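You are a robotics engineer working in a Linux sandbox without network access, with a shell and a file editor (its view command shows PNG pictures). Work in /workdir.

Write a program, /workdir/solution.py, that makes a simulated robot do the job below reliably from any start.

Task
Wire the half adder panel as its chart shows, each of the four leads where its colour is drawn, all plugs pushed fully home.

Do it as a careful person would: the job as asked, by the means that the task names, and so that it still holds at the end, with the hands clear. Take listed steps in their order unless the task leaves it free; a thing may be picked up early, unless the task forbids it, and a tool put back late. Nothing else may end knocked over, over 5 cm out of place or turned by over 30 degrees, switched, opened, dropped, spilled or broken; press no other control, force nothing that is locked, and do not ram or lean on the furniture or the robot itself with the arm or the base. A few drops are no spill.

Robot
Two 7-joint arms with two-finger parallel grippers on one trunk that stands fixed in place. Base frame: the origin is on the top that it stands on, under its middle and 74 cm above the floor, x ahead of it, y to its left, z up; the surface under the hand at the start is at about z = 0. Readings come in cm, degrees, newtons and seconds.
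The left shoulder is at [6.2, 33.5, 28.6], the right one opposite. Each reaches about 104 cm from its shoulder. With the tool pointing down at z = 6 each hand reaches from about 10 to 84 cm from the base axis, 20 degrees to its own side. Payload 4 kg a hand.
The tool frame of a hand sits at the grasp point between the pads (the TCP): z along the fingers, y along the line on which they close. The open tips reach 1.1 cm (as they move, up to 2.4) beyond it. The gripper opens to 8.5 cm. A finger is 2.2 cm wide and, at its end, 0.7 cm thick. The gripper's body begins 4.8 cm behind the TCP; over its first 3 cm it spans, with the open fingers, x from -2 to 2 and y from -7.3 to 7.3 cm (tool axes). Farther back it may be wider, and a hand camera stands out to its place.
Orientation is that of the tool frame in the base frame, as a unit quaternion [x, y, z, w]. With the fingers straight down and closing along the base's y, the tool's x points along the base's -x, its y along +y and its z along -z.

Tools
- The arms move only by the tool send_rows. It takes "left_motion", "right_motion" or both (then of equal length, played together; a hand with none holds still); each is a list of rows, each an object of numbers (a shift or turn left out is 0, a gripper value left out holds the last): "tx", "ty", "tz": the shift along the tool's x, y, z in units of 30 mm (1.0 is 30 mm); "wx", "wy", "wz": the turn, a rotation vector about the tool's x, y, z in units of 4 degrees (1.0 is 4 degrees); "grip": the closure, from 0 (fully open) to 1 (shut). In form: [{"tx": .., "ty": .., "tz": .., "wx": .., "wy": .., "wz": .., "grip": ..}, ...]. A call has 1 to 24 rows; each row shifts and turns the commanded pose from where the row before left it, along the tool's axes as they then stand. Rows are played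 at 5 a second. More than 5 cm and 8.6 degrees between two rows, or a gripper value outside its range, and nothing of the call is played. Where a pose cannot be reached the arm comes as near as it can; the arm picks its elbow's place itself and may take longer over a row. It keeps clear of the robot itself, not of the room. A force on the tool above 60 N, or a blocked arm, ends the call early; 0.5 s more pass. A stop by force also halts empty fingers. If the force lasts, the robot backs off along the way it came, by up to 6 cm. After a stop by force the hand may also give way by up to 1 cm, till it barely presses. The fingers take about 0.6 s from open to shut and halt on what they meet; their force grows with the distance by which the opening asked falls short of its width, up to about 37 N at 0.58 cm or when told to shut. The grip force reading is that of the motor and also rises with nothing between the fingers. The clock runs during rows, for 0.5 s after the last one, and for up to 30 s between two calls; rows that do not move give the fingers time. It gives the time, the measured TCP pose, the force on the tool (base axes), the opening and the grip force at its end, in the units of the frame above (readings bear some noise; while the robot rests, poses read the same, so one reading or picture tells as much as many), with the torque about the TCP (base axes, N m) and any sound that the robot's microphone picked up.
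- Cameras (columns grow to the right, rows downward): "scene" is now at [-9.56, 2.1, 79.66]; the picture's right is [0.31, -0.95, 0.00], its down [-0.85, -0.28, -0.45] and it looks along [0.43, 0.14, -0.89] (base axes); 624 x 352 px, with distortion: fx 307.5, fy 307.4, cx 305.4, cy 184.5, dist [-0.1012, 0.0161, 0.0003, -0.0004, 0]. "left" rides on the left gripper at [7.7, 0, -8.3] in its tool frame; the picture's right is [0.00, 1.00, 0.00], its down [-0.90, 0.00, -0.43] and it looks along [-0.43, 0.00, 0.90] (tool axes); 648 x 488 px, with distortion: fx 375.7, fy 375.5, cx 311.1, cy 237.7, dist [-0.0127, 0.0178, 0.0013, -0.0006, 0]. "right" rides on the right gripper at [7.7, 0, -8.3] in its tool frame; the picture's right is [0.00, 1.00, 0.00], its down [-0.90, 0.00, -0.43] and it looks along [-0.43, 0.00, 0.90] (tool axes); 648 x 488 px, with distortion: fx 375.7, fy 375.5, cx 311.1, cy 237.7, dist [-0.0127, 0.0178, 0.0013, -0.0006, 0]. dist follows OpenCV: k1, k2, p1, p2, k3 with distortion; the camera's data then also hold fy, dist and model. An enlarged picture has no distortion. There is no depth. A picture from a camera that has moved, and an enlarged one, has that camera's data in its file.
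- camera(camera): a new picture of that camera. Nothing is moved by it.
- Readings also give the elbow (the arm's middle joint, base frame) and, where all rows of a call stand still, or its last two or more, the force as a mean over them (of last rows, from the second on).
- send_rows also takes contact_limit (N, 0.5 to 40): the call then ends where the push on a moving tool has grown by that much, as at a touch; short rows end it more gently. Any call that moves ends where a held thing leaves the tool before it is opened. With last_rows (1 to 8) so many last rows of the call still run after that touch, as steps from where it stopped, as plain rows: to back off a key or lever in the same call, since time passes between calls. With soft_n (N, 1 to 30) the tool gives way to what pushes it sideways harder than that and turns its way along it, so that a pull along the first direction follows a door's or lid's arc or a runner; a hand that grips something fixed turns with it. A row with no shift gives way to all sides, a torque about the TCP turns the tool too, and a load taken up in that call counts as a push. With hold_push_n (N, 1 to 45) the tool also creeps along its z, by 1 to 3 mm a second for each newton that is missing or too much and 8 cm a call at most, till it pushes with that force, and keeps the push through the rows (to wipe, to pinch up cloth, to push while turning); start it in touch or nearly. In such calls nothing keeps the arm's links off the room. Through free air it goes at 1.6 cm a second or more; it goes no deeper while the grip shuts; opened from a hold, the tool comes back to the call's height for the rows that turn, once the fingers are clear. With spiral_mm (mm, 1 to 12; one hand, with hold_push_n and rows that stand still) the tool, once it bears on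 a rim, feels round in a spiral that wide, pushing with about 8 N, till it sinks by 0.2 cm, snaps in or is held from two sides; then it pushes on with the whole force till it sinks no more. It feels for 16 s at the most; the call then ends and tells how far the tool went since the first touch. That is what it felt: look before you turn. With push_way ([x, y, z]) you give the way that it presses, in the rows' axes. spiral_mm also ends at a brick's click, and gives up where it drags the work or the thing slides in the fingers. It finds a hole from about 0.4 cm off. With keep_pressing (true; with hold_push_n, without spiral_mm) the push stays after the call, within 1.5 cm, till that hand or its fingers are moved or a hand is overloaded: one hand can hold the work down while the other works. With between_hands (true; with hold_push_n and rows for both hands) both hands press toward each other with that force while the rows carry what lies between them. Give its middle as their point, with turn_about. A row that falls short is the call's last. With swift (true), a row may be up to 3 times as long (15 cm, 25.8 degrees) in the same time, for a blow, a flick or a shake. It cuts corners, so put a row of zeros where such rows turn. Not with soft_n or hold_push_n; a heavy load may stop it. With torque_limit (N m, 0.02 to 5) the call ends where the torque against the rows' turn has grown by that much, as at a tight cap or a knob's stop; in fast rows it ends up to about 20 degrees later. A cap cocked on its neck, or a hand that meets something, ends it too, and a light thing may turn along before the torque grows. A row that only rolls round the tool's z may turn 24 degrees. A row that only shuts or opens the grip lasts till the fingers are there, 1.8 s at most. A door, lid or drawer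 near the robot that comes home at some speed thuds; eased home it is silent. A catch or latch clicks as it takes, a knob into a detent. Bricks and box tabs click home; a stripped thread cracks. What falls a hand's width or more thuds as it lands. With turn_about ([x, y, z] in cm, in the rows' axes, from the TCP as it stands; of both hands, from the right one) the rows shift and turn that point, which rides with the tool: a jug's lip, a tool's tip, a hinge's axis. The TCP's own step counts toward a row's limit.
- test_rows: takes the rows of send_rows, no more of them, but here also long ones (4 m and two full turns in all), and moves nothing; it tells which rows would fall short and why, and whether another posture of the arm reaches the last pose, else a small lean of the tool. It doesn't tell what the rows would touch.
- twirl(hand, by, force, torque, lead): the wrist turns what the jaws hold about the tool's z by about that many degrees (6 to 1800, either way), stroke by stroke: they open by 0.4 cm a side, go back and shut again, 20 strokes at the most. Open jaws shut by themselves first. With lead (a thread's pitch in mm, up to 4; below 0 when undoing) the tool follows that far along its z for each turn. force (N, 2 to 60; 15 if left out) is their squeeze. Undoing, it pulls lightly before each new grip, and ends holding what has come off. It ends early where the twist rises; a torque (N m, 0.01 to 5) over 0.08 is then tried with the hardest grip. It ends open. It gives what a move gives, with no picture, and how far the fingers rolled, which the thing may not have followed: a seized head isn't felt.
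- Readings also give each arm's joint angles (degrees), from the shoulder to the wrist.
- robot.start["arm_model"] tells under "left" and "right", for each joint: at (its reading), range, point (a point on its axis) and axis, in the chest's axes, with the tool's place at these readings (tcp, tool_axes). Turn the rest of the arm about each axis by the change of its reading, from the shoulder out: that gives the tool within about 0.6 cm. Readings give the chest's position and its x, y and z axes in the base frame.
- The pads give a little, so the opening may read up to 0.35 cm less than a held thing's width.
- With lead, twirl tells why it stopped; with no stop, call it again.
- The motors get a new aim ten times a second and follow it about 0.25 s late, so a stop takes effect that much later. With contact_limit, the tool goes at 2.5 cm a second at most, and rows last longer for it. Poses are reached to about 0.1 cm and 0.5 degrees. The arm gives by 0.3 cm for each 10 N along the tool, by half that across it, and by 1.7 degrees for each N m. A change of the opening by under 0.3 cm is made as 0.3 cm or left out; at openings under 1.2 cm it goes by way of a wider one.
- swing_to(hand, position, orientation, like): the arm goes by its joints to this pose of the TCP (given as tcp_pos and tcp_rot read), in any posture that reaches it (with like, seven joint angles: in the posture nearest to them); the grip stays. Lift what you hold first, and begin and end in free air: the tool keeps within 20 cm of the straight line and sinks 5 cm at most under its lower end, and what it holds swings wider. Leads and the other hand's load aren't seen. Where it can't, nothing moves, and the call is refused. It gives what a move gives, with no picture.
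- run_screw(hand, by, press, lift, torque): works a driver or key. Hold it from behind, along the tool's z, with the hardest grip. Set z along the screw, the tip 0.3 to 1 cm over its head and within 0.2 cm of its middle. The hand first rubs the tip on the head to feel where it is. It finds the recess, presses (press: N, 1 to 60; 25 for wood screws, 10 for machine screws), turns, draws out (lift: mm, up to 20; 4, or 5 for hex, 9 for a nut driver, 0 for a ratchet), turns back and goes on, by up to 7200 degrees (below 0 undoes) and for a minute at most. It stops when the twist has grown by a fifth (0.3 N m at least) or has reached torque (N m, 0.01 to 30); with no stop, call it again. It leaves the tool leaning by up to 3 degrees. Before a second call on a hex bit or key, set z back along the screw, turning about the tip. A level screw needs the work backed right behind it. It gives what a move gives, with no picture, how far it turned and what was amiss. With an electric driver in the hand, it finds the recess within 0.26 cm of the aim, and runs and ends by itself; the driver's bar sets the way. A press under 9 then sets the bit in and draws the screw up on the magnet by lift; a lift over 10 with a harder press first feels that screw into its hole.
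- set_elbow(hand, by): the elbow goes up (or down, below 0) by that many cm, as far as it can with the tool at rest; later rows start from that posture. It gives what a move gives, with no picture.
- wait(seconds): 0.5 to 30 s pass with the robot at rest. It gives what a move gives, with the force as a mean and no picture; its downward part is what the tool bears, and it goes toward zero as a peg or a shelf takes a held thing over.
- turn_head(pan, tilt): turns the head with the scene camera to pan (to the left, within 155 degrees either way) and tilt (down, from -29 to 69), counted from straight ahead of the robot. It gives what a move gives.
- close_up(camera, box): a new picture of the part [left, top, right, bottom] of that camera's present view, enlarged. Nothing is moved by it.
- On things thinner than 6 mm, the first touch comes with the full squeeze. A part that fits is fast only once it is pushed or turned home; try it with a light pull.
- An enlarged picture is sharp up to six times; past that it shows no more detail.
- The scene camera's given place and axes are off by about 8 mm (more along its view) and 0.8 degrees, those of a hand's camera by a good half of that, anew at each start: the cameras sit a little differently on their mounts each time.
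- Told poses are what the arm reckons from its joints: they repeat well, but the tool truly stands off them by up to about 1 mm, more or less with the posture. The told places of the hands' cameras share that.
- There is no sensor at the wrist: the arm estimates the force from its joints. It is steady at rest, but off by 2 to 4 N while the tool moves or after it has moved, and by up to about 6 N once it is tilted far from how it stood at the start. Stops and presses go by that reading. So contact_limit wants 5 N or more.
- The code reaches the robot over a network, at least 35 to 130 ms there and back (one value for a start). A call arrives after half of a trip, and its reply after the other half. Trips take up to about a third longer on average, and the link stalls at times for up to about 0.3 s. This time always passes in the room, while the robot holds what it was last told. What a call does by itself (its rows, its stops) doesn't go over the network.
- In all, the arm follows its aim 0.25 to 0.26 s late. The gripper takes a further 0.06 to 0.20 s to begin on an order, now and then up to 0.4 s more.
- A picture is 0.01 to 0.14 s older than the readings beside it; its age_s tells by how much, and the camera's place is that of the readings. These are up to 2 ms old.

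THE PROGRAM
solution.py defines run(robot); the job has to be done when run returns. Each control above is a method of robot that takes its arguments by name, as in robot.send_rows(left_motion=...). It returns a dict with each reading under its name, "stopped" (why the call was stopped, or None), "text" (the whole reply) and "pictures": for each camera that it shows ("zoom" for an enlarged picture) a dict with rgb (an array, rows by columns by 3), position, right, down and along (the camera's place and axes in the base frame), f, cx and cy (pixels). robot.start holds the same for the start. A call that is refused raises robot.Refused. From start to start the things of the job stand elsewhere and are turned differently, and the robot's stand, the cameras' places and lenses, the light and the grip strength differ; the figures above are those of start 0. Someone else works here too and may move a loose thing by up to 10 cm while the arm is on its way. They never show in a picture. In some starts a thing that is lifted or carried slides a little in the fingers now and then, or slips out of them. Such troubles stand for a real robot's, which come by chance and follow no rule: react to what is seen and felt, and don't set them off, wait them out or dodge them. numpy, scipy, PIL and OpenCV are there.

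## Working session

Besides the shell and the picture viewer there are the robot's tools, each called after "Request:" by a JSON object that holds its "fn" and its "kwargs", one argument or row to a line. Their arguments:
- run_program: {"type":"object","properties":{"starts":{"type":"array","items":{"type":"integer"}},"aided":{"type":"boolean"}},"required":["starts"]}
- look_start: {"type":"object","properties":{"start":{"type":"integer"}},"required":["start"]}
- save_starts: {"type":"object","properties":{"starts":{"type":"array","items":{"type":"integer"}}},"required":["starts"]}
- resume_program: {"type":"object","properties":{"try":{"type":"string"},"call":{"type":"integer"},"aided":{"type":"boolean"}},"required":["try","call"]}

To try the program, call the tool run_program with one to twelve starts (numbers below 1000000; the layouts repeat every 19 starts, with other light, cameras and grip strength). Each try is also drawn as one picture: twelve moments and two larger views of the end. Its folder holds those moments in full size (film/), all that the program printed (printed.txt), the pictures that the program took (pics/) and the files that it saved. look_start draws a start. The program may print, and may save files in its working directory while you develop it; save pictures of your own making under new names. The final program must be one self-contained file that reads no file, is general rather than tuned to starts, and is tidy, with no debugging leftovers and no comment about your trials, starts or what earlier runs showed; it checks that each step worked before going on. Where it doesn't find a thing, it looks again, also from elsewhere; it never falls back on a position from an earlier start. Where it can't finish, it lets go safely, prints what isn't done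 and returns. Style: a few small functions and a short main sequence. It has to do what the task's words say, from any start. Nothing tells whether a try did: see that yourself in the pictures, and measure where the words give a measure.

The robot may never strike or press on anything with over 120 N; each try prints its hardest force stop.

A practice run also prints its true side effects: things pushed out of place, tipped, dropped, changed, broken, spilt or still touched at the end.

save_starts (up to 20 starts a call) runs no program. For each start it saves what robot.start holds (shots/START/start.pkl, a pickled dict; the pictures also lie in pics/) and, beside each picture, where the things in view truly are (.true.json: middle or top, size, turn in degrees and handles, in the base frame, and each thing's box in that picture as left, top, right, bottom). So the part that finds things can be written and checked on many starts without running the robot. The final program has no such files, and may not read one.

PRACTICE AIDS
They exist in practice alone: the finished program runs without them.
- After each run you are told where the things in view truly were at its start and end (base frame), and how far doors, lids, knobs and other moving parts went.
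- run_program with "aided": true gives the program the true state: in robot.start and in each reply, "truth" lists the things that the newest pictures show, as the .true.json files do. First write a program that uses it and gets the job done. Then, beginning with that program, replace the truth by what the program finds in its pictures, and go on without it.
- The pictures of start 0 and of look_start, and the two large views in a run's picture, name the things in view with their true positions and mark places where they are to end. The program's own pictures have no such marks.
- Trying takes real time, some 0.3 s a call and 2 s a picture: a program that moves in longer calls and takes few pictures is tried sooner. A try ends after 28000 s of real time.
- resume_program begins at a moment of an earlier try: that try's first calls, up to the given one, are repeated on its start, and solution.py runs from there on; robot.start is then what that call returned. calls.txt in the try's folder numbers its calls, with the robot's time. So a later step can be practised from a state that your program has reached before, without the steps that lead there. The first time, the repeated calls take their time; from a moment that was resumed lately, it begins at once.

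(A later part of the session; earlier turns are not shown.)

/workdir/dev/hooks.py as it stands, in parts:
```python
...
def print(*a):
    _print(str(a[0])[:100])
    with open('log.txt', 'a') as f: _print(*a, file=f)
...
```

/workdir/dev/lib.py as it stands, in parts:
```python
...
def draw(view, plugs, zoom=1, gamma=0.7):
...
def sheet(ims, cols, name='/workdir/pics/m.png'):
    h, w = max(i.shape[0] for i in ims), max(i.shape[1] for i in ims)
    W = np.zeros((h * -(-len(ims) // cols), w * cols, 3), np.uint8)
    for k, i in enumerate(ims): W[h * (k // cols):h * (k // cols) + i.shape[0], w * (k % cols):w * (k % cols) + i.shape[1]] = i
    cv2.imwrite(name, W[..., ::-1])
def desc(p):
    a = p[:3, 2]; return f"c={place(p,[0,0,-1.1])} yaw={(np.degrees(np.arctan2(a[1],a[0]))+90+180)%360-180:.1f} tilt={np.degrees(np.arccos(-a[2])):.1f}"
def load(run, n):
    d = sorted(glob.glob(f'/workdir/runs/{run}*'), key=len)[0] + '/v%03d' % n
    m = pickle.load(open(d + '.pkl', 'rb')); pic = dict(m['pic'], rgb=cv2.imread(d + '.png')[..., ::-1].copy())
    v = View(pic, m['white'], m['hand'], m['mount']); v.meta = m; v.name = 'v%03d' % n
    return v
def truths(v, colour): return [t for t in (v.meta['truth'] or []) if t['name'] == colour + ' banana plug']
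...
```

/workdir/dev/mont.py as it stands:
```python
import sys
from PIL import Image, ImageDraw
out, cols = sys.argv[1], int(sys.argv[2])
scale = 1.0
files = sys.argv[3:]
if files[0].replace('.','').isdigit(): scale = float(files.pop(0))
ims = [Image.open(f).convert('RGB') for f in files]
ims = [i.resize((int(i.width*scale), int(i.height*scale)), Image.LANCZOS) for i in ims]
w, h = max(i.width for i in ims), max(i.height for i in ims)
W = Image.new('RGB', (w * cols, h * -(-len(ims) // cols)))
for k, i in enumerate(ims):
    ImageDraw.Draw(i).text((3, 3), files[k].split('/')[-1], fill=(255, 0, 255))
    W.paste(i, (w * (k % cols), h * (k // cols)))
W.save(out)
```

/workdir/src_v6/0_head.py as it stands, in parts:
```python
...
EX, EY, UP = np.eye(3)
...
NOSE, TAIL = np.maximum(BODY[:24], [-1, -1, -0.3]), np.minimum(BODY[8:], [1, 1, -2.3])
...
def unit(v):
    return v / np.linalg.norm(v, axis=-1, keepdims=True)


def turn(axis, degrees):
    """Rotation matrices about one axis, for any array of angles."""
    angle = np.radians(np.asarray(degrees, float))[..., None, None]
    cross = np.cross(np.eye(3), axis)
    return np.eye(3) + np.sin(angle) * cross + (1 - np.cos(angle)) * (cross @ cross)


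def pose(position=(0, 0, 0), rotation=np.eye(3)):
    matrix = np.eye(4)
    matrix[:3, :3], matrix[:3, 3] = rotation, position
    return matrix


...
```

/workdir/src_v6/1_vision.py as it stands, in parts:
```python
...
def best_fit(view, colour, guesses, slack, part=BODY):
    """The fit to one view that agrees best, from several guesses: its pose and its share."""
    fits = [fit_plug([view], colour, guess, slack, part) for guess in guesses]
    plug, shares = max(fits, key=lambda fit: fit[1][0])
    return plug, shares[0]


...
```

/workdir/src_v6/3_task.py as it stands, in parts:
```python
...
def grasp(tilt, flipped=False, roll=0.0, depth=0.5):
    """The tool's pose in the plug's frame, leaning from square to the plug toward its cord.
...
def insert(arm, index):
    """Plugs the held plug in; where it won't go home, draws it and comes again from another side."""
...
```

```bash
cd /workdir && S='s/stopped in row [0-9]+ \((left|right) hand\): the force on the tool changed by as much as was asked.*/touch/'; grep -B22 -A5 -m1 "NOTE rise nan" runs/023_start23/log.txt | sed -E "$S" | cut -c1-200; echo; grep -B14 -A3 "NOTE rise nan" runs/023_start21/log.txt | sed -E "$S" | cut -c1-200
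```

```text
[  114| 161]  fit ['v016', 'v017', 'v018'] [0.9  0.9  0.85] c=[16.71 -3.77  0.7 ] yaw=-89.9 tilt=89.4 d [0.1  0.15 0.22] [-4.3 -0.7]  TRUE [16.7, -3.7, 0.6] -90.0 90
[  114| 162]  fit ['v016', 'v017', 'v018'] [0.86 0.87 0.85] c=[16.7   0.24  0.67] yaw=-90.0 tilt=89.9 d [ 0.08 -0.09  0.01] [-2.   0.2]  TRUE [16.7, 0.3, 0.6] -90.0 90
[  114| 169]  plan_pick -> ('right', 'c=[16.7  -3.76  0.61] yaw=-89.9 tilt=90.0')
[  122| 176]  travel right n 54 i 1 q [ 31.  47. -15.  91. -19.  78. 145.] tcp [23.2  0.2 13.5]
[  128| 181]  fit ['v019', 'v020'] [0.87 0.9 ] c=[16.78 -3.82  0.64] yaw=-89.7 tilt=90.1 d [ 0.03 -0.07 -0.08] [0.2 0. ]  TRUE [16.7, -3.7, 0.6] -90.0 90
[  133| 184]  fit ['v019', 'v020', 'v021'] [0.85 0.91 0.91] c=[16.78 -3.82  0.65] yaw=-89.8 tilt=90.0 d [ 0.04  0.   -0.01] [-0.1  0. ]  TRUE [16.7, -3.7, 0.6] -90.0 90
[  137| 188]  grip 1.25 23.2 F [-1.8 -0.2  2.2] tcp [18.71 -3.83  2.48]
[  142| 199]  plan_pick -> ('right', 'c=[16.69  0.25  0.61] yaw=-90.0 tilt=90.0')
[  152| 212]  travel right n 435 i 10 q [77. 48. -1. 83. 45. 73. 49.] tcp [36.3  9.7 14.5]
[  153| 216]  held v022 c=[37.93  8.69 12.72] yaw=-94.0 tilt=0.2 pitch -0.2 d [ 0.   -0.03 -0.17]  TRUE [38.1, 8.7, 12.5] -118.0 20
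[  158| 226]  sight_socket -> [37.92  8.71  3.4 ]
[  161| 232]  held v025 c=[37.86  8.66  6.27] yaw=-97.2 tilt=0.1 pitch -0.1 d [ 0.   -0.03 -0.01]  TRUE [38.0, 8.7, 6.1] -118.0 20
[  164| 236]  held v026 c=[37.97  8.67  6.26] yaw=-112.1 tilt=0.2 pitch -0.2 d [0.   0.01 0.02]  TRUE [38.1, 8.7, 6.0] -118.0 20
[  169| 243]   STOP right send_rows touch
[  170| 246]  held v027 c=[37.89  8.71  6.  ] yaw=-120.8 tilt=0.3 pitch -0.2 d [ 0.   -0.01 -0.11]  TRUE [37.9, 8.8, 5.7] -118.0 25
[  174| 252]  held v028 c=[37.98  8.71  6.34] yaw=-125.6 tilt=0.3 pitch -0.3 d [ 0.   -0.02  0.01]  TRUE [38.0, 8.8, 6.1] -118.0 25
[  180| 261]   STOP right send_rows touch
[  181| 264]  held v029 c=[38.01  8.64  5.71] yaw=-75.2 tilt=0.1 pitch -0.1 d [0.   0.01 0.06]  TRUE [37.9, 8.8, 5.6] -118.0 32
[  184| 269]  held v030 c=[37.87  8.76  6.21] yaw=-67.2 tilt=0.1 pitch -0.1 d [-0.    0.02  0.12]  TRUE [37.8, 8.9, 6.2] -118.0 32
[  191| 278]  held v031 c=[38.12  8.67  5.49] yaw=170.0 tilt=0.5 pitch -0.2 d [ 0.   -0.   -0.02]  TRUE [38.0, 8.8, 5.5] -118.0 35
[  192| 280]  entered True [ 0.18  0.   -0.42] F [ 1.2 -0.9  7.5]
[  201| 291]  bear 33 n 8 F [-2.8 -1.5 31.6] tcp [36.88  9.41  6.62]
[  209| 303] NOTE rise nan (nan) v032
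[  209| 303]   tail -0.47
[  209| 303]  release c=[38.21  8.42  4.71] yaw=-148.4 tilt=0.3 F [-0.3 -0.3  3.4]
[  216| 309]  withdrawn F [-0.3 -1.2  0.4]
[  216| 309] plug_in ======== red 0 cpu 38
[  221| 315]  travel right n 906 i 21 q [46.  9.  2. 93. -1. 78. 46.] tcp [32.6 -6.4 32.9]

[ 1030|1630]  held v120 c=[30.26 32.31 12.89] yaw=-16.0 tilt=1.0 pitch -0.9 d [ 0.02  0.01 -0.41]  TRUE [30.3, 32.6, 12.9] -133.0 2
[ 1036|1640]  sight_socket -> [30.29 32.26  3.37]
[ 1038|1648]  held v123 c=[30.3  32.3   6.29] yaw=-4.7 tilt=3.3 pitch -3.3 d [ 0.06 -0.    0.03]  TRUE [30.3, 32.6, 6.3] -134.0 2
[ 1038|1648] sweep NOTE
[ 1055|1690]  held v124 c=[30.27 32.44  6.21] yaw=-6.5 tilt=5.6 pitch -5.6 d [ 0.05 -0.   -0.  ]  TRUE [30.3, 32.7, 6.2] -134.0 4
[ 1064|1708]  held v125 c=[30.34 32.35  5.9 ] yaw=128.5 tilt=0.4 pitch 0.3 d [-0.    0.   -0.01]  TRUE [30.4, 32.6, 5.9] -134.0 1
[ 1067|1719]  held v126 c=[30.34 32.32  6.29] yaw=7.8 tilt=1.8 pitch -1.8 d [0.04 0.   0.01]  TRUE [30.4, 32.6, 6.3] -134.0 0
[ 1074|1735]  held v127 c=[30.35 32.45  5.89] yaw=13.5 tilt=1.6 pitch -1.5 d [0.   0.02 0.  ]  TRUE [30.4, 32.7, 5.9] -134.0 1
[ 1077|1746]  held v128 c=[30.29 32.32  6.19] yaw=8.3 tilt=2.4 pitch -2.4 d [-0.02 -0.01  0.02]  TRUE [30.3, 32.5, 6.2] -134.0 2
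[ 1084|1764]  held v129 c=[30.27 32.63  5.89] yaw=3.6 tilt=4.3 pitch -4.3 d [ 0.05 -0.02 -0.05]  TRUE [30.3, 32.8, 5.9] -134.0 2
[ 1088|1775]  held v130 c=[30.29 32.4   6.21] yaw=4.1 tilt=3.7 pitch -3.7 d [-0.03  0.01 -0.  ]  TRUE [30.3, 32.6, 6.2] -134.0 3
[ 1095|1791]  held v131 c=[30.25 32.25  5.5 ] yaw=3.5 tilt=3.2 pitch -3.2 d [-0.01  0.04  0.01]  TRUE [30.3, 32.4, 5.5] -134.0 4
[ 1096|1796]  entered True [-0.04 -0.15 -0.37] F [-1.4  1.   3. ]
[ 1110|1830]  bear 33 n 12 F [-1.7 -4.1 28.5] tcp [30.25 31.02  5.74]
[ 1125|1874] NOTE rise nan (nan) v132
[ 1125|1874]   tail nan
[ 1132|1890]  grip 0.35 10.8 F [ 2.8  1.8 -0.2] tcp [30.21 29.88  5.77]
B upper: the fingers did not close on a plug in the socket
--
[ 1869|2996]  fit ['v218'] [0.46] c=[34.46  7.28  0.76] yaw=-32.5 tilt=81.2 d [ 0.    0.42 -0.02] [-16.6  -0. ]  TRUE [34.7, 7.6, 1.1] 147.0 84
[ 1869|2996]  fit ['v218'] [0.43] c=[34.49  7.39  0.77] yaw=-35.3 tilt=81.2 d [ 0.   -0.26 -0.1 ] [10.6  0. ]  TRUE [34.7, 7.6, 1.1] 147.0 84
[ 1869|2996]  fit ['v218'] [0.47] c=[34.49  7.27  0.76] yaw=-30.0 tilt=81.2 d [ 0.    0.72 -0.16] [-29.2   0. ]  TRUE [34.7, 7.6, 1.1] 147.0 84
[ 1869|2997]  fit ['v218'] [0.42] c=[34.4   7.31  0.76] yaw=-36.9 tilt=81.2 d [-0.   -0.61 -0.08] [24. -0.]  TRUE [34.7, 7.6, 1.1] 147.0 84
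[ 1874|3003]  grip 1.25 28.4 F [ 0.1 -0.4  1.9] tcp [35.31  8.7   2.94]
[ 1888|3036]  travel left n 167 i 18 q [ 32.  32. -18. 124.  39.  70.  11.] tcp [30.2 30.4 14.4]
[ 1889|3041]  held v219 c=[30.14 32.33 12.51] yaw=175.9 tilt=2.9 pitch 2.9 d [-0.08  0.09 -0.06]  TRUE [30.3, 32.2, 12.9] -177.0 9
[ 1894|3054]  sight_socket -> [30.26 32.32  3.38]
[ 1897|3064]  held v222 c=[30.27 32.18  6.28] yaw=169.8 tilt=1.5 pitch 1.5 d [0.04 0.   0.01]  TRUE [30.4, 32.1, 6.6] -177.0 9
[ 1900|3071]  held v223 c=[30.21 32.3   6.25] yaw=169.8 tilt=2.0 pitch 2.0 d [-0.01  0.03  0.01]  TRUE [30.3, 32.2, 6.6] -177.0 9
[ 1905|3080]   STOP left send_rows touch
[ 1906|3084]  held v224 c=[30.33 32.21  5.55] yaw=164.3 tilt=2.3 pitch 2.2 d [ 0.   -0.13 -0.01]  TRUE [30.3, 32.1, 5.9] -177.0 9
[ 1908|3086]  entered True [ 0.16  0.13 -0.37] F [ 0.5 -0.9  0.3]
[ 1918|3105]  bear 33 n 9 F [-0.8  2.  31. ] tcp [30.3  31.96  5.91]
[ 1925|3122] NOTE rise nan (nan) v225
[ 1925|3122]   tail nan
[ 1928|3130]  grip 0.0 20.8 F [ 1.9 -0.2  0.7] tcp [30.22 30.27  6.4 ]
B upper: the fingers did not close on a plug in the socket
```

```bash
cd /workdir && python dev/mont.py pics/m.png 4 0.6 runs/023_start23/v0{21,22,25,31,32}.png runs/023_start21/v{117,120,126,131,132,218,219,223,224,225}.png
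```

```text
(no output)
```

View /workdir/pics/m.png

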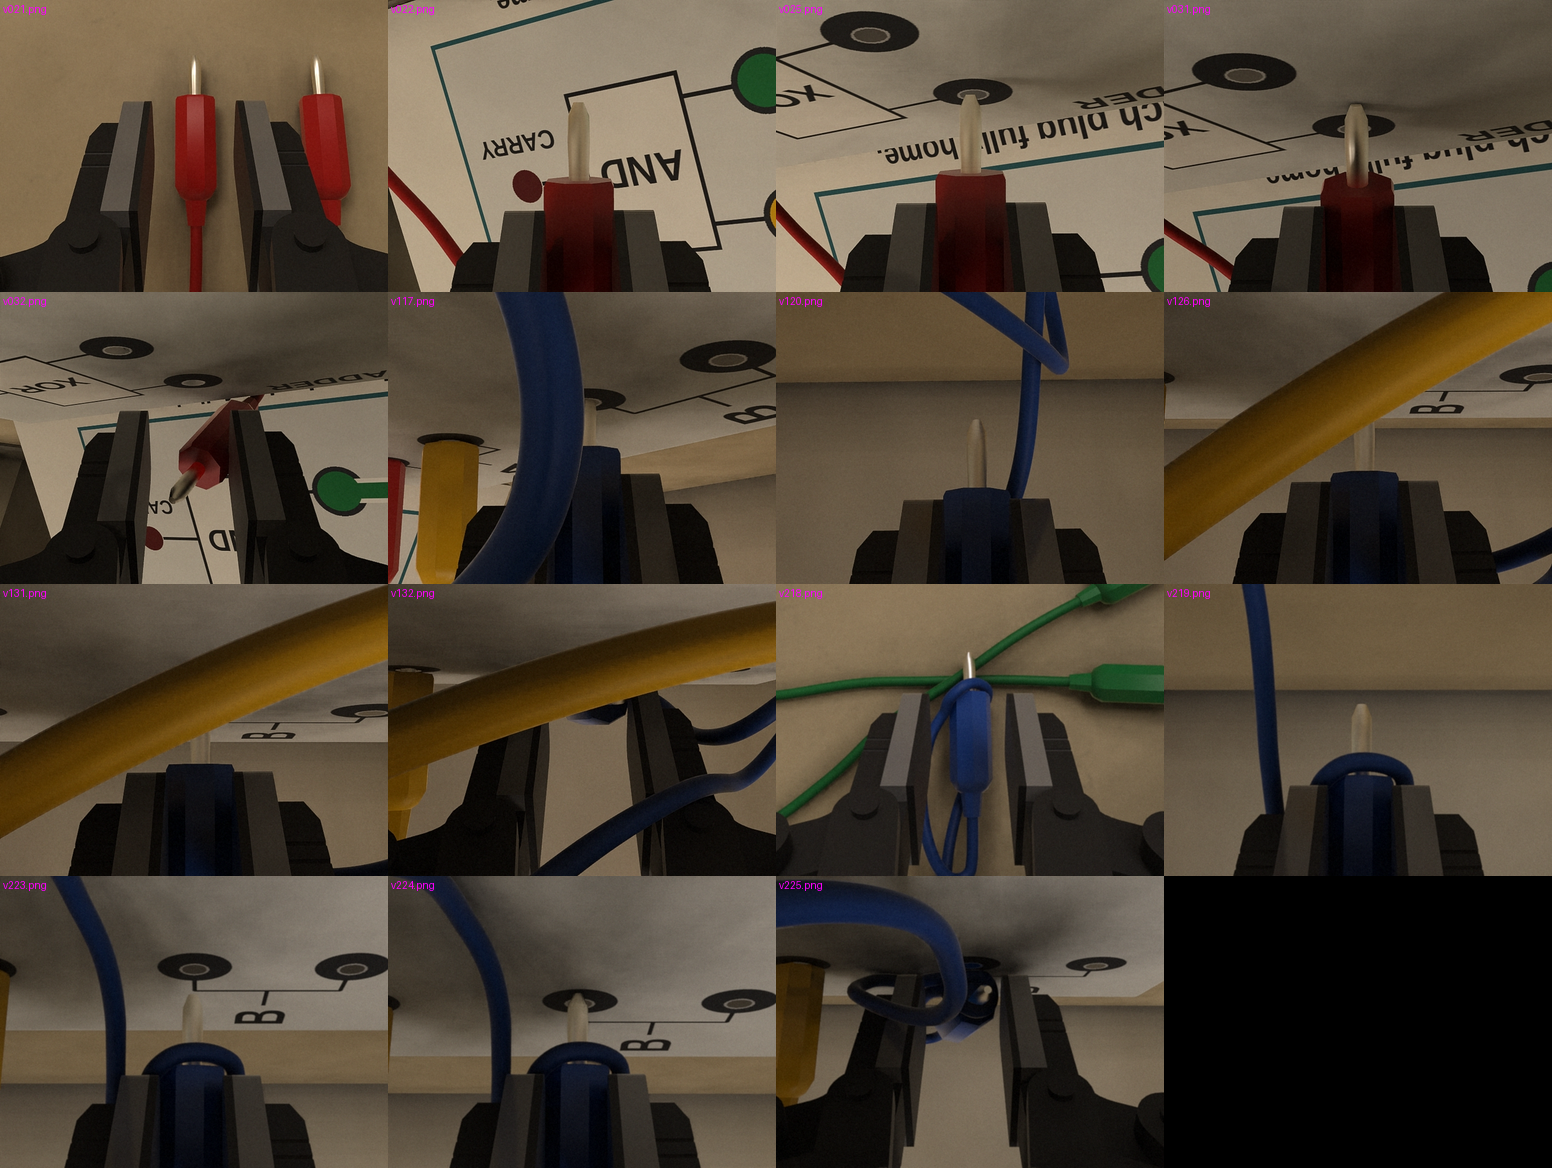

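```bash
cd /workdir && cat dev/held_set.py; cat > dev/k31.py <<'EOF'
import sys,re; sys.path.insert(0,'dev')
from lib import *
ims=[]
for n in (22,25,26,27,29,31):
    v=load('023_start23',n); t=min(truths(v,'red'),key=lambda t:np.linalg.norm(t['centre']-v.hand[:3,3]))
    guess=v.hand@np.linalg.inv(grasp(45))
    whole, share = best_fit(v, 'red', [guess], (0.03, 0.1, 0.5, 0.7, 2, 1, 0.03))
    print(n,t['centre'],t['tilt'],'whole',desc(whole),share)
    out=[]
    for pitch in (0,-20,20,-35,35):
        g=whole@pose([0,0,-2.0],turn(EY,pitch))@pose([0,0,2.0])
        for roll in (0,15,-15):
            p,s=best_fit(v,'red',[g@pose(rotation=turn(UP,roll))],(0.1, 0.07, 0.5, 0.7, 10, 20, 0.008), NOSE)
            out.append((s,pitch,roll,p))
        s,pi,ro,p=max(out[-3:],key=lambda o:o[0]); print('   ',pi,ro,round(s,2),desc(p),'pitch %.1f' % np.degrees(np.arcsin(p[:3, 2] @ unit((p[:3, 3] - v.eye) * [1, 1, 0]))))
    ims.append(draw(v,[max(out,key=lambda o:o[0])[3]],0.8))
sheet(ims,3)
EOF
python dev/k31.py
```

```text
import sys,re; sys.path.insert(0,'dev')
from lib import *
def held_cases(runs):
    out=[]
    for d in runs:
        colour=None; width=None; first=False
        for l in open(d+'/log.txt'):
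            m=re.search(r'======== (\w+)',l)
            if m: colour=m.group(1)
            m=re.search(r' grip (\S+) ',l)
            if m: width=float(m.group(1)); first=True
            m=re.search(r'held v(\d+) c=\[(.*?)\] yaw=\S+ tilt=(\S+) pitch (\S+) d \[(.*?)\]\s+TRUE \[(.*?)\] (\S+) (\S+)',l)
            if m:
                out.append(dict(run=d.split('/')[-1],n=int(m.group(1)),colour=colour,est=np.array(m.group(2).split(),float),pitch=float(m.group(4)),true=np.array(m.group(6).split(','),float),ttilt=float(m.group(8)),width=width,first=first)); first=False
    return out
if __name__=='__main__':
    C=held_cases(sorted(glob.glob('runs/019_start*')))
    rows=[]
    for c in C:
        m=pickle.load(open('runs/%s/v%03d.pkl'%(c['run'],c['n']),'rb')); h=m['hand']; ahead=unit(h[:3,2]*[1,1,0]); side=h[:3,1]
        e=c['est']-c['true']; rows.append((e@ahead,e@side,e[2],c['pitch'],c['first'],c['width'],np.degrees(np.arccos(-h[2,2]))))
    R=np.array(rows); print(len(R)); print('mean',R.mean(0)); print('sd',R.std(0)); print(np.percentile(R[:,0],[1,5,25,50,75,95,99]))
    F=R[R[:,4]>0]; print('first pitch',np.percentile(F[:,3],[1,5,25,50,75,95,99])); print('lean',np.percentile(F[:,6],[1,5,25,50,75,95,99])); print('widths',np.percentile(F[:,5],[1,5,25,50,75,95,99]))
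    for c,r in zip(C,R):
        if abs(r[0])>0.25 and c['first']: print(c['run'],c['n'],r,c['ttilt'])
22 [38.1, 8.7, 12.5] 20 whole c=[38.    8.65 12.7 ] yaw=-98.4 tilt=0.2 0.2787225994113582
    0 0 0.22 c=[37.89  8.7  12.63] yaw=-118.5 tilt=13.1 pitch -13.1
    -20 15 0.16 c=[38.22  8.58 12.68] yaw=90.3 tilt=7.2 pitch 6.2
    20 0 0.22 c=[37.74  8.77 12.67] yaw=-119.4 tilt=13.1 pitch -13.1
    -35 15 0.14 c=[38.59  8.35 12.55] yaw=63.6 tilt=28.3 pitch 28.3
    35 0 0.15 c=[37.55  8.9  12.85] yaw=-120.0 tilt=33.5 pitch -33.5
25 [38.0, 8.7, 6.1] 20 whole c=[37.93  8.62  6.25] yaw=-144.7 tilt=0.1 0.33107416048541377
    0 0 0.13 c=[37.85  8.67  6.15] yaw=-120.3 tilt=13.1 pitch -13.1
    -20 15 0.18 c=[38.18  8.53  6.21] yaw=72.1 tilt=11.5 pitch 11.3
    20 0 0.22 c=[37.67  8.77  6.21] yaw=-120.3 tilt=13.1 pitch -13.1
    -35 -15 0.15 c=[38.53  8.26  6.06] yaw=57.5 tilt=30.4 pitch 30.3
    35 0 0.21 c=[37.53  8.84  6.28] yaw=-120.1 tilt=16.3 pitch -16.3
26 [38.1, 8.7, 6.0] 20 whole c=[38.04  8.63  6.24] yaw=-133.5 tilt=0.1 0.33592144602759455
    0 0 0.19 c=[37.99  8.68  6.18] yaw=-120.7 tilt=9.7 pitch -9.7
    -20 15 0.15 c=[38.31  8.48  6.19] yaw=64.6 tilt=15.5 pitch 15.5
    20 -15 0.22 c=[37.76  8.77  6.21] yaw=-125.8 tilt=14.4 pitch -14.3
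    -35 0 0.16 c=[38.67  8.29  6.04] yaw=60.0 tilt=31.6 pitch 31.6
    35 0 0.2 c=[37.63  8.85  6.27] yaw=-120.1 tilt=16.3 pitch -16.3
27 [37.9, 8.8, 5.7] 25 whole c=[37.97  8.67  5.98] yaw=-177.4 tilt=0.0 0.2841360975094148
    0 0 0.19 c=[37.88  8.71  5.9 ] yaw=-120.0 tilt=12.7 pitch -12.7
    -20 0 0.15 c=[38.26  8.49  5.93] yaw=60.0 tilt=19.4 pitch 19.4
    20 0 0.2 c=[37.71  8.8   5.94] yaw=-120.0 tilt=12.7 pitch -12.7
    -35 -15 0.14 c=[38.55  8.31  5.8 ] yaw=57.4 tilt=30.3 pitch 30.3
    35 0 0.2 c=[37.57  8.89  6.  ] yaw=-120.3 tilt=14.5 pitch -14.5
29 [37.9, 8.8, 5.6] 32 whole c=[38.08  8.6   5.54] yaw=34.7 tilt=0.3 0.3124930165247024
    0 15 0.23 c=[38.1   8.58  5.52] yaw=43.4 tilt=4.4 pitch 4.2
    -20 0 0.2 c=[38.29  8.47  5.47] yaw=58.3 tilt=5.7 pitch 5.7
    20 0 0.2 c=[37.75  8.78  5.62] yaw=-119.9 tilt=30.8 pitch -30.8
    -35 -15 0.14 c=[38.72  8.22  5.27] yaw=56.9 tilt=30.2 pitch 30.1
    35 0 0.22 c=[37.62  8.85  5.66] yaw=-120.0 tilt=32.4 pitch -32.4
31 [38.0, 8.8, 5.5] 35 whole c=[38.19  8.63  5.47] yaw=123.1 tilt=0.4 0.3624199631790591
    0 15 0.24 c=[38.23  8.61  5.43] yaw=48.8 tilt=6.5 pitch 6.4
    -20 0 0.21 c=[38.42  8.5   5.38] yaw=62.8 tilt=7.5 pitch 7.4
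    20 0 0.22 c=[37.84  8.83  5.54] yaw=-120.4 tilt=33.7 pitch -33.7
    -35 15 0.12 c=[38.85  8.25  5.17] yaw=63.4 tilt=30.3 pitch 30.2
    35 -15 0.23 c=[37.72  8.9   5.58] yaw=-120.5 tilt=34.5 pitch -34.5
```

View /workdir/pics/m.png

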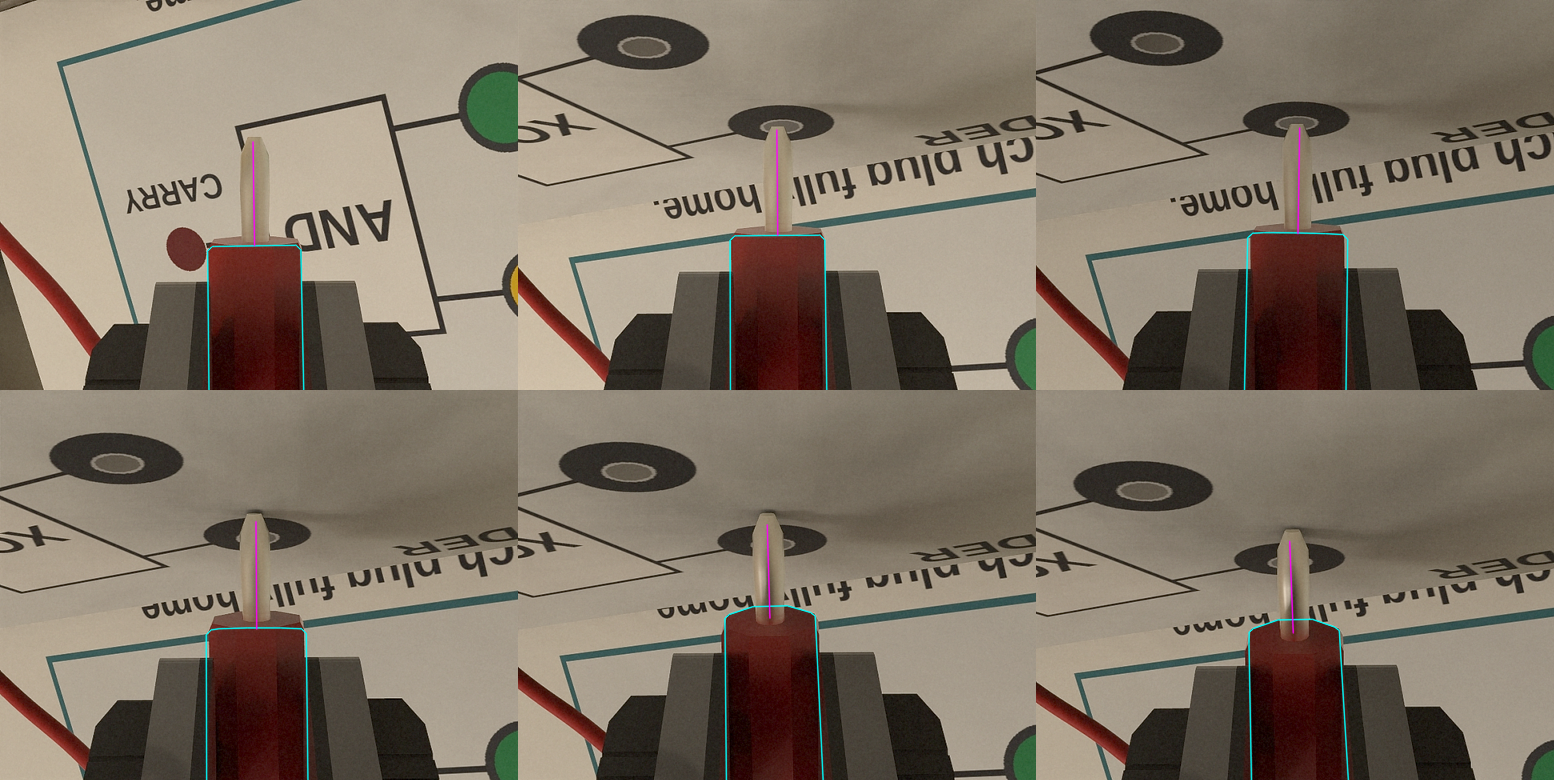

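```bash
cd /workdir; ls; wc -l src/*; cat build.sh; cat src/0_head.py; cat dev/hooks.py
```

```text
build.sh
dev
pics
runs
shots
solution.py
src
src_v1
src_v2
src_v3
src_v4
src_v5
src_v6
start0
  131 src/0_head.py
  313 src/1_vision.py
  378 src/2_arms.py
  542 src/3_task.py
 1364 total
#!/bin/sh
cd /workdir
if [ "$1" = final ]; then cat src/*.py > solution.py; else cat src/*.py dev/hooks.py $1 > solution.py; fi
python -c "import ast;ast.parse(open('solution.py').read())"; wc -l solution.py
"""Wires the half adder panel as its chart shows.

A plug that lies flat is taken with the hand leaning by about 45 degrees, so that a quarter turn
stands it upright with the hand leaning the other way and its camera facing pin and socket.
Lengths are in cm and angles in degrees. A pose is a 4 x 4 matrix in the base frame. A plug's
frame sits in the middle of its body's front face, with z along the pin.
"""
from contextlib import suppress
from functools import reduce
from itertools import islice, product

import cv2
import numpy as np
from scipy.ndimage import map_coordinates
from scipy.optimize import least_squares, linear_sum_assignment
from scipy.sparse import csr_matrix
from scipy.sparse.csgraph import dijkstra
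from scipy.spatial.transform import Rotation

EX, EY, UP = np.eye(3)
RANDOM = np.random.default_rng(0)

# The panel, from the middle of its sockets: the input column, then the gate column, far to near.
SOCKETS = np.array([[x, y, 0.0] for y in (4.2, -4.2) for x in (5.4, 2.2, -2.2, -5.4)])
SOCKET_NAMES = ["A upper", "A lower", "B upper", "B lower", "XOR upper", "XOR lower", "AND upper", "AND lower"]
ORDER = (4, 0, 1, 5, 2, 6, 7, 3)
SOCKET_RADIUS = 0.73
PANEL_TOP = 3.4

# The chart leans back and draws the sockets enlarged.
CHART_SLOPE, CHART_SCALE = 62.0, 1.49

# Each lead's colour as log(red / green) and log(blue / green), after white balance.
HUES = {"red": (1.45, -0.1), "yellow": (0.27, -1.8), "blue": (-0.55, 0.75), "green": (-1.0, -0.6)}

# The plug: its pin's length, and its eight-sided body as (z, half the width across flats).
PIN = 1.4
BODY = np.array([[r * np.cos(a) / np.cos(np.pi / 8), r * np.sin(a) / np.cos(np.pi / 8), z]
                 for z, r in ((0.0, 0.55), (-0.06, 0.61), (-2.67, 0.61), (-3.02, 0.44), (-3.1, 0.3))
                 for a in np.pi / 8 + np.arange(8) * np.pi / 4])
NOSE, TAIL = np.maximum(BODY[:24], [-1, -1, -0.3]), np.minimum(BODY[8:], [1, 1, -2.3])
MIDDLE = np.array([0, 0, -1.5])
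OUTLINE_POINTS = 72
CORD_REACH = 26.0

PIN_DOWN = np.diag([1.0, -1.0, -1.0])

# Boxes, from the table under the sockets' middle: table, two walls, panel, and the kit next to it.
# The table's lies a little low, since the fingertips may come close to it.
FIXTURES = np.array([[(-99, -199, -50), (99, 99, -0.5)], [(-99, 30.3, -50), (99, 99, 199)],
                     [(46, -199, -50), (99, 99, 199)], [(-8.2, -12.9, -50), (8.2, 8.95, PANEL_TOP)],
                     [(-20, -99, -50), (99, -37, 7.5)], [(-20, -99, -50), (99, -48, 14)], [(19, -99, -50), (99, -38, 28)]])
MAST = [((0, 0, 0), (0, 0, 6), 5.0), ((6.7, 0, 9.3), (-8, 0, 13.3), 4.0), ((0, 0, 12), (-15, 0, 70), 3.0),
        ((-15, 0, 74), (-10, 2, 80), 9.0)]

# Balls that enclose the hand: x, y, z and radius in the tool frame.
HAND_BALLS = np.array([(x, side * y, z, r) for side in (1, -1) for x, y, z, r in (
    (-0.75, 1.45, 2.0, 0.35), (0.75, 1.45, 2.0, 0.35), (-0.45, 1.8, 1.2, 0.7), (0.45, 1.8, 1.2, 0.7),
    (-0.45, 1.8, 0.1, 0.7), (0.45, 1.8, 0.1, 0.7), (0, 1.9, -1.6, 1.4), (0, 2.8, -4, 2.0), (0, 4.7, -6.8, 1.9),
    (0, 1.6, -6.8, 2.4), (5.6, 2.4, -15.4, 2.6))]
    + [(0, 0, z, r) for z, r in ((-10.5, 4.2), (-15, 4.7), (-20, 4.8), (-25.5, 5.3), (-31, 5.8))]
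    + [(8.35, 0, -10, 2.0), (5.5, 0, -11.5, 1.8), (-4, 0, -10.5, 2.6)])
# Balls that enclose the arm: joint, share of the link beyond it, offset along the joint's axis, and radius.
ARM_BALLS = ([(1, share, 0, 6.3) for share in (0.35, 0.55, 0.8)] + [(3, share, 0, 5.8) for share in (0.25, 0.5, 0.75)]
             + [(joint, 0, side * offset, r) for joint, offset, r in ((3, 3.3, 6.2), (5, 4.2, 4.6)) for side in (1, -1)])

JAWS_OPEN = 0.76
FINGER_TIP = np.array([[-1.1, 0, 2.35], [1.1, 0, 2.35]])
CAMERA_AT = np.array([7.7, 0.0, -8.3])
HOVER, TRAVEL_FLOOR = 13.8, 10.5
LONGEST_SWING = np.array([60, 50, 60, 50, 80, 60, 130])
GIVE = 0.015  # cm per newton across the tool; twice that along it
SWITCH_COST = 80
LOOKOUTS = (-19, 16, 0, -32, 25)
TRIES = 4
# Each push on a plug in newtons, with how far the plug may still seem to stand out after it.
PUSHES = ((33, 0.07), (36, 0.1), (39, 0.12))
# The same allowance for each inspection of the whole panel.
ALLOWANCES = (0.035, 0.06, 0.09, 0.12, 0.12)


class Setback(Exception):
    """A step did not work; the caller may look again and start over."""


# ---------------------------------------------------------------- geometry

def unit(v):
    return v / np.linalg.norm(v, axis=-1, keepdims=True)


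def turn(axis, degrees):
    """Rotation matrices about one axis, for any array of angles."""
    angle = np.radians(np.asarray(degrees, float))[..., None, None]
    cross = np.cross(np.eye(3), axis)
    return np.eye(3) + np.sin(angle) * cross + (1 - np.cos(angle)) * (cross @ cross)


def pose(position=(0, 0, 0), rotation=np.eye(3)):
    matrix = np.eye(4)
    matrix[:3, :3], matrix[:3, 3] = rotation, position
    return matrix


def nudge(x):
    """The pose of a shift followed by a rotation vector."""
    return pose(x[:3], Rotation.from_rotvec(x[3:6], degrees=True).as_matrix())


def place(frame, points):
    return np.asarray(points, float) @ frame[:3, :3].T + frame[:3, 3]


def shifted(frame, by):
    return pose(frame[:3, 3] + by, frame[:3, :3])


def axes_of(z, y):
    """The rotation with this z axis and its y axis as near to y as can be."""
    x = unit(np.cross(y, z))
    return np.stack([x, np.cross(z, x), z], -1)


def segment_distance(points, a, b):
    along = np.clip((points - a) @ (b - a) / ((b - a) @ (b - a)), 0, 1)
    return np.linalg.norm(points - a - along[..., None] * (b - a), axis=-1)


def circle(count):
    return turn(UP, np.arange(count) * 360 / count) @ EX



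# ================================================================ development hooks
import pickle, time, os
np.set_printoptions(precision=2, suppress=True, linewidth=200)
DEV = dict(n=0, truth=None, clock=0, t0=time.time())
_print = print
def log(*a):
    with open('log.txt', 'a') as f: _print('[%5.0f|%4.0f]' % (DEV['clock'], time.time() - DEV['t0']), *a, file=f)
def print(*a):
    _print(str(a[0])[:100])
    with open('log.txt', 'a') as f: _print(*a, file=f)
LIMIT = 2600
def restore(robot, run, n, colour=None):
    import types
    start = pickle.load(open('/workdir/shots/%s/start.pkl' % run.split('start')[1], 'rb'))
    now = dict(robot.start); readings = dict(start); room = Room()
    fake = types.SimpleNamespace(start=start)
    arms = [Arm(fake, side, readings, room) for side in ('left', 'right')]
    arms[0].other, arms[1].other = arms[1], arms[0]
    readings.update(now); readings.update(robot.wait(seconds=0.5))
    for k in range(1, n + 1):
        m = pickle.load(open('/workdir/runs/%s/v%03d.pkl' % (run, k), 'rb'))
        arm = arms[m['side'] == 'right']; arm.mount, arm.white = m['mount'], m['white']
    room.panel, room.chart, room.seated = m['panel'], m['chart'], set(m['seated']); room.wiring = 'red yellow blue green red blue yellow green'.split()
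    for a in arms: a.robot = robot; a.parked = a.tcp[2, 3] > 60
    DEV.update(room=room, colour=colour)
    if colour:
        arm.lead, arm.hold = colour, grasp(45)
        for _ in range(2): check_hold(arm)
    return arms, arm, room
def desc(p):
    a = p[:3, 2]; return f"c={place(p,[0,0,-1.1])} yaw={(np.degrees(np.arctan2(a[1],a[0]))+90+180)%360-180:.1f} tilt={np.degrees(np.arccos(np.clip(-a[2],-1,1))):.1f}"
def truth_near(colour, p=None):
    T = [t for t in (DEV['truth'] or []) if t['name'] == colour + ' banana plug']
    if p is not None: T = sorted(T, key=lambda t: np.linalg.norm(t['centre'] - place(p, [0, 0, -1.1])))[:1]
    return ' TRUE ' + '; '.join(f"{t['centre']} {t['yaw']} {t['tilt']}" for t in T) if T else ''
_call = Arm.call
def call(self, control, **k):
    try: r = _call(self, control, **k)
    except Setback as e: log('NOTE refused', str(e)[:60], self.q.round(), np.round(k.get('like', 0))); raise
    DEV['clock'] = self.readings.get('clock', 0)
    if DEV['clock'] > LIMIT: raise SystemExit('time cap')
    if r.get('truth') is not None: DEV['truth'] = r['truth']
    DEV['calls'] = DEV.get('calls', 0) + 1
    if r.get('stopped'): log('  STOP', self.side, control, r['stopped'][:150], self.q, self.tcp[:3, 3])
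    if control == 'swing_to':
        d = np.abs(self.q - k['like']).max()
        if d > 8: log('  swing off', np.array(k['like']), self.q)
    for line in r.get('text', '').split('\n'):
        if 'out of reach' in line or 'sound' in line or 'heard' in line: log('  TEXT', line[:200], r.get('heard'))
    return r
Arm.call = call
_look = Arm.look
def look(self, at, zoom):
    DEV['room'] = self.room; v = _look(self, at, zoom); DEV['n'] += 1; v.name = 'v%03d' % DEV['n']
    pic = dict(v.picture); pic.pop('rgb')
    cv2.imwrite(v.name + '.png', v.picture['rgb'][..., ::-1], [cv2.IMWRITE_PNG_COMPRESSION, 1])
    pickle.dump(dict(pic=pic, white=self.white, hand=self.tcp, mount=self.mount, truth=DEV['truth'], panel=self.room.panel,
                     chart=self.room.chart, seated=set(self.room.seated), side=self.side), open(v.name + '.pkl', 'wb'))
    return v
Arm.look = look
_travel = Arm.travel
def travel(self, goals, costs, indices):
    i = _travel(self, goals, costs, indices); log(' travel', self.side, 'n', len(goals), 'i', i, 'q', self.q.round(), 'tcp', self.tcp[:3, 3].round(1)); return i
Arm.travel = travel
_grip = Arm.grip
def grip(self, c):
    _grip(self, c); w = self.reading('gripper_width')
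    if c > 0.9: log(' grip', w, self.reading('gripper_force'), 'F', self.reading('contact_force'), 'tcp', self.tcp[:3, 3])
    return w
Arm.grip = grip
DEPTH = [0]
_fit_plug = fit_plug
def fit_plug(views, colour, guess, *a, **k):
    p, s = _fit_plug(views, colour, guess, *a, **k)
    if not DEPTH[0] and (a or colour == DEV.get('colour')):
        d = np.linalg.inv(guess) @ p
        log(' fit', [v.name for v in views], np.array(s), desc(p), 'd', d[:3, 3], Rotation.from_matrix(d[:3, :3]).as_rotvec(degrees=True)[:2].round(1), truth_near(colour, p))
    return p, s
_find_plugs = find_plugs
def find_plugs(views, colour):
    DEPTH[0] += 1
    try: f = _find_plugs(views, colour)
    finally: DEPTH[0] -= 1
    g = [p for p in f if DEV['room'].is_loose(p)]
    if g and views[0].focal[0] < 400 and colour == DEV.get('colour'): log(' find', views[0].name, colour, [desc(p) for p in g], truth_near(colour))
    return f
find_plugs = find_plugs
def traced(name, show=lambda r: '', before=None):
    f = globals()[name]
    def g(*a, **k):
        if before: log(name, before(*a, **k))
        r = f(*a, **k)
        if show: log(' ' + name + ' ->', show(r))
        return r
    globals()[name] = g
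traced('locate_panel', lambda r: r[:3, 3])
traced('learn_wiring', None)
traced('fit_mount', lambda r: r and (r[0][:3, 3], Rotation.from_matrix(r[0][:3, :3]).as_rotvec(degrees=True), r[1][:3, 3], np.degrees(r[1][1, 0]).round(2)))
traced('plug_in', None, lambda arms, i: (DEV.update(colour=arms[0].room.wiring[i]), f'======== {DEV["colour"]} {i} cpu {time.process_time():.0f}')[1])
traced('plan_pick', lambda r: r and (r[0].side, desc(r[1])))
traced('plan_rescue', lambda r: r and (r[0].side, desc(r[1])))
traced('lay_down', None, lambda *a: '')
traced('take_seated', None, lambda arms, i: 'NOTE %d' % i)
traced('draw_out', None, lambda *a: 'NOTE')
traced('sweep', None, lambda *a: 'NOTE')
traced('sight_socket', lambda r: r)
_hoist = hoist
def hoist(arms, arm, index):
    log('hoist NOTE'); _hoist(arms, arm, index); log(' hoisted', [desc(p) for p in arm.room.loose[arm.lead]])
def quiet(f, *a):
    DEPTH[0] += 1
    try: return f(*a)
    finally: DEPTH[0] -= 1
_fit_held = fit_held
def fit_held(view, colour, guess):
    p = quiet(_fit_held, view, colour, guess); ih = np.linalg.inv(view.hand)
    log(' held', view.name, desc(p), 'pitch %.1f' % np.degrees(np.arcsin(p[:3, 2] @ unit((p[:3, 3] - view.eye) * [1, 1, 0]))), 'd', (np.linalg.inv(guess) @ p)[:3, 3], truth_near(colour, p))
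    return p
def true_rise(colour, socket):
    T = [t for t in (DEV['truth'] or []) if t['name'] == colour + ' banana plug' and np.linalg.norm((t['centre'] - socket)[:2]) < 1]
    return T[0]['centre'][2] - 4.5 if T else np.nan
_rise_of = rise_of
def rise_of(view, colour, socket, part=BODY):
    r = quiet(_rise_of, view, colour, socket, part)
    if DEV.get('rises') is not None: DEV['rises'].append((r, true_rise(colour, socket)))
    elif part is TAIL: log('  tail %.2f' % r)
    else: log('NOTE rise %.2f (%.1f)' % (r, true_rise(colour, socket)), view.name)
    return r
_inspect = inspect
def inspect(arms, allowance):
    log('inspect'); DEV['rises'] = []
    try: r = _inspect(arms, allowance)
    finally: R, DEV['rises'] = np.array(DEV['rises']), None
    log(' rises', 'v%03d' % DEV['n'], '\n', R[:, 0].reshape(-1, 8), '\n  lev', np.nanmedian([levelled(x) for x in R[:, 0].reshape(-1, 8)], 0).round(3), '\n  true', R[-8:, 1]); log('NOTE undone', r, 'true', np.round(R[-8:, 1], 1))
    return r
_enter = enter
def enter(arm, socket):
    r = _enter(arm, socket); log(' entered', r, (arm.tip - socket), 'F', arm.reading('contact_force') - arm.unloaded); return r
_withdraw = withdraw
def withdraw(arm):
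    if arm.lead is not None: log(' release', desc(arm.plug), 'F', arm.reading('contact_force'))
    _withdraw(arm); log(' withdrawn F', arm.reading('contact_force'))
_bear = Arm.bear
def bear(arm, force):
    n = DEV['calls']; _bear(arm, force); log(' bear', force, 'n', DEV['calls'] - n, 'F', arm.reading('contact_force') - arm.unloaded, 'tcp', arm.tcp[:3, 3]) if force else None
Arm.bear = bear
```

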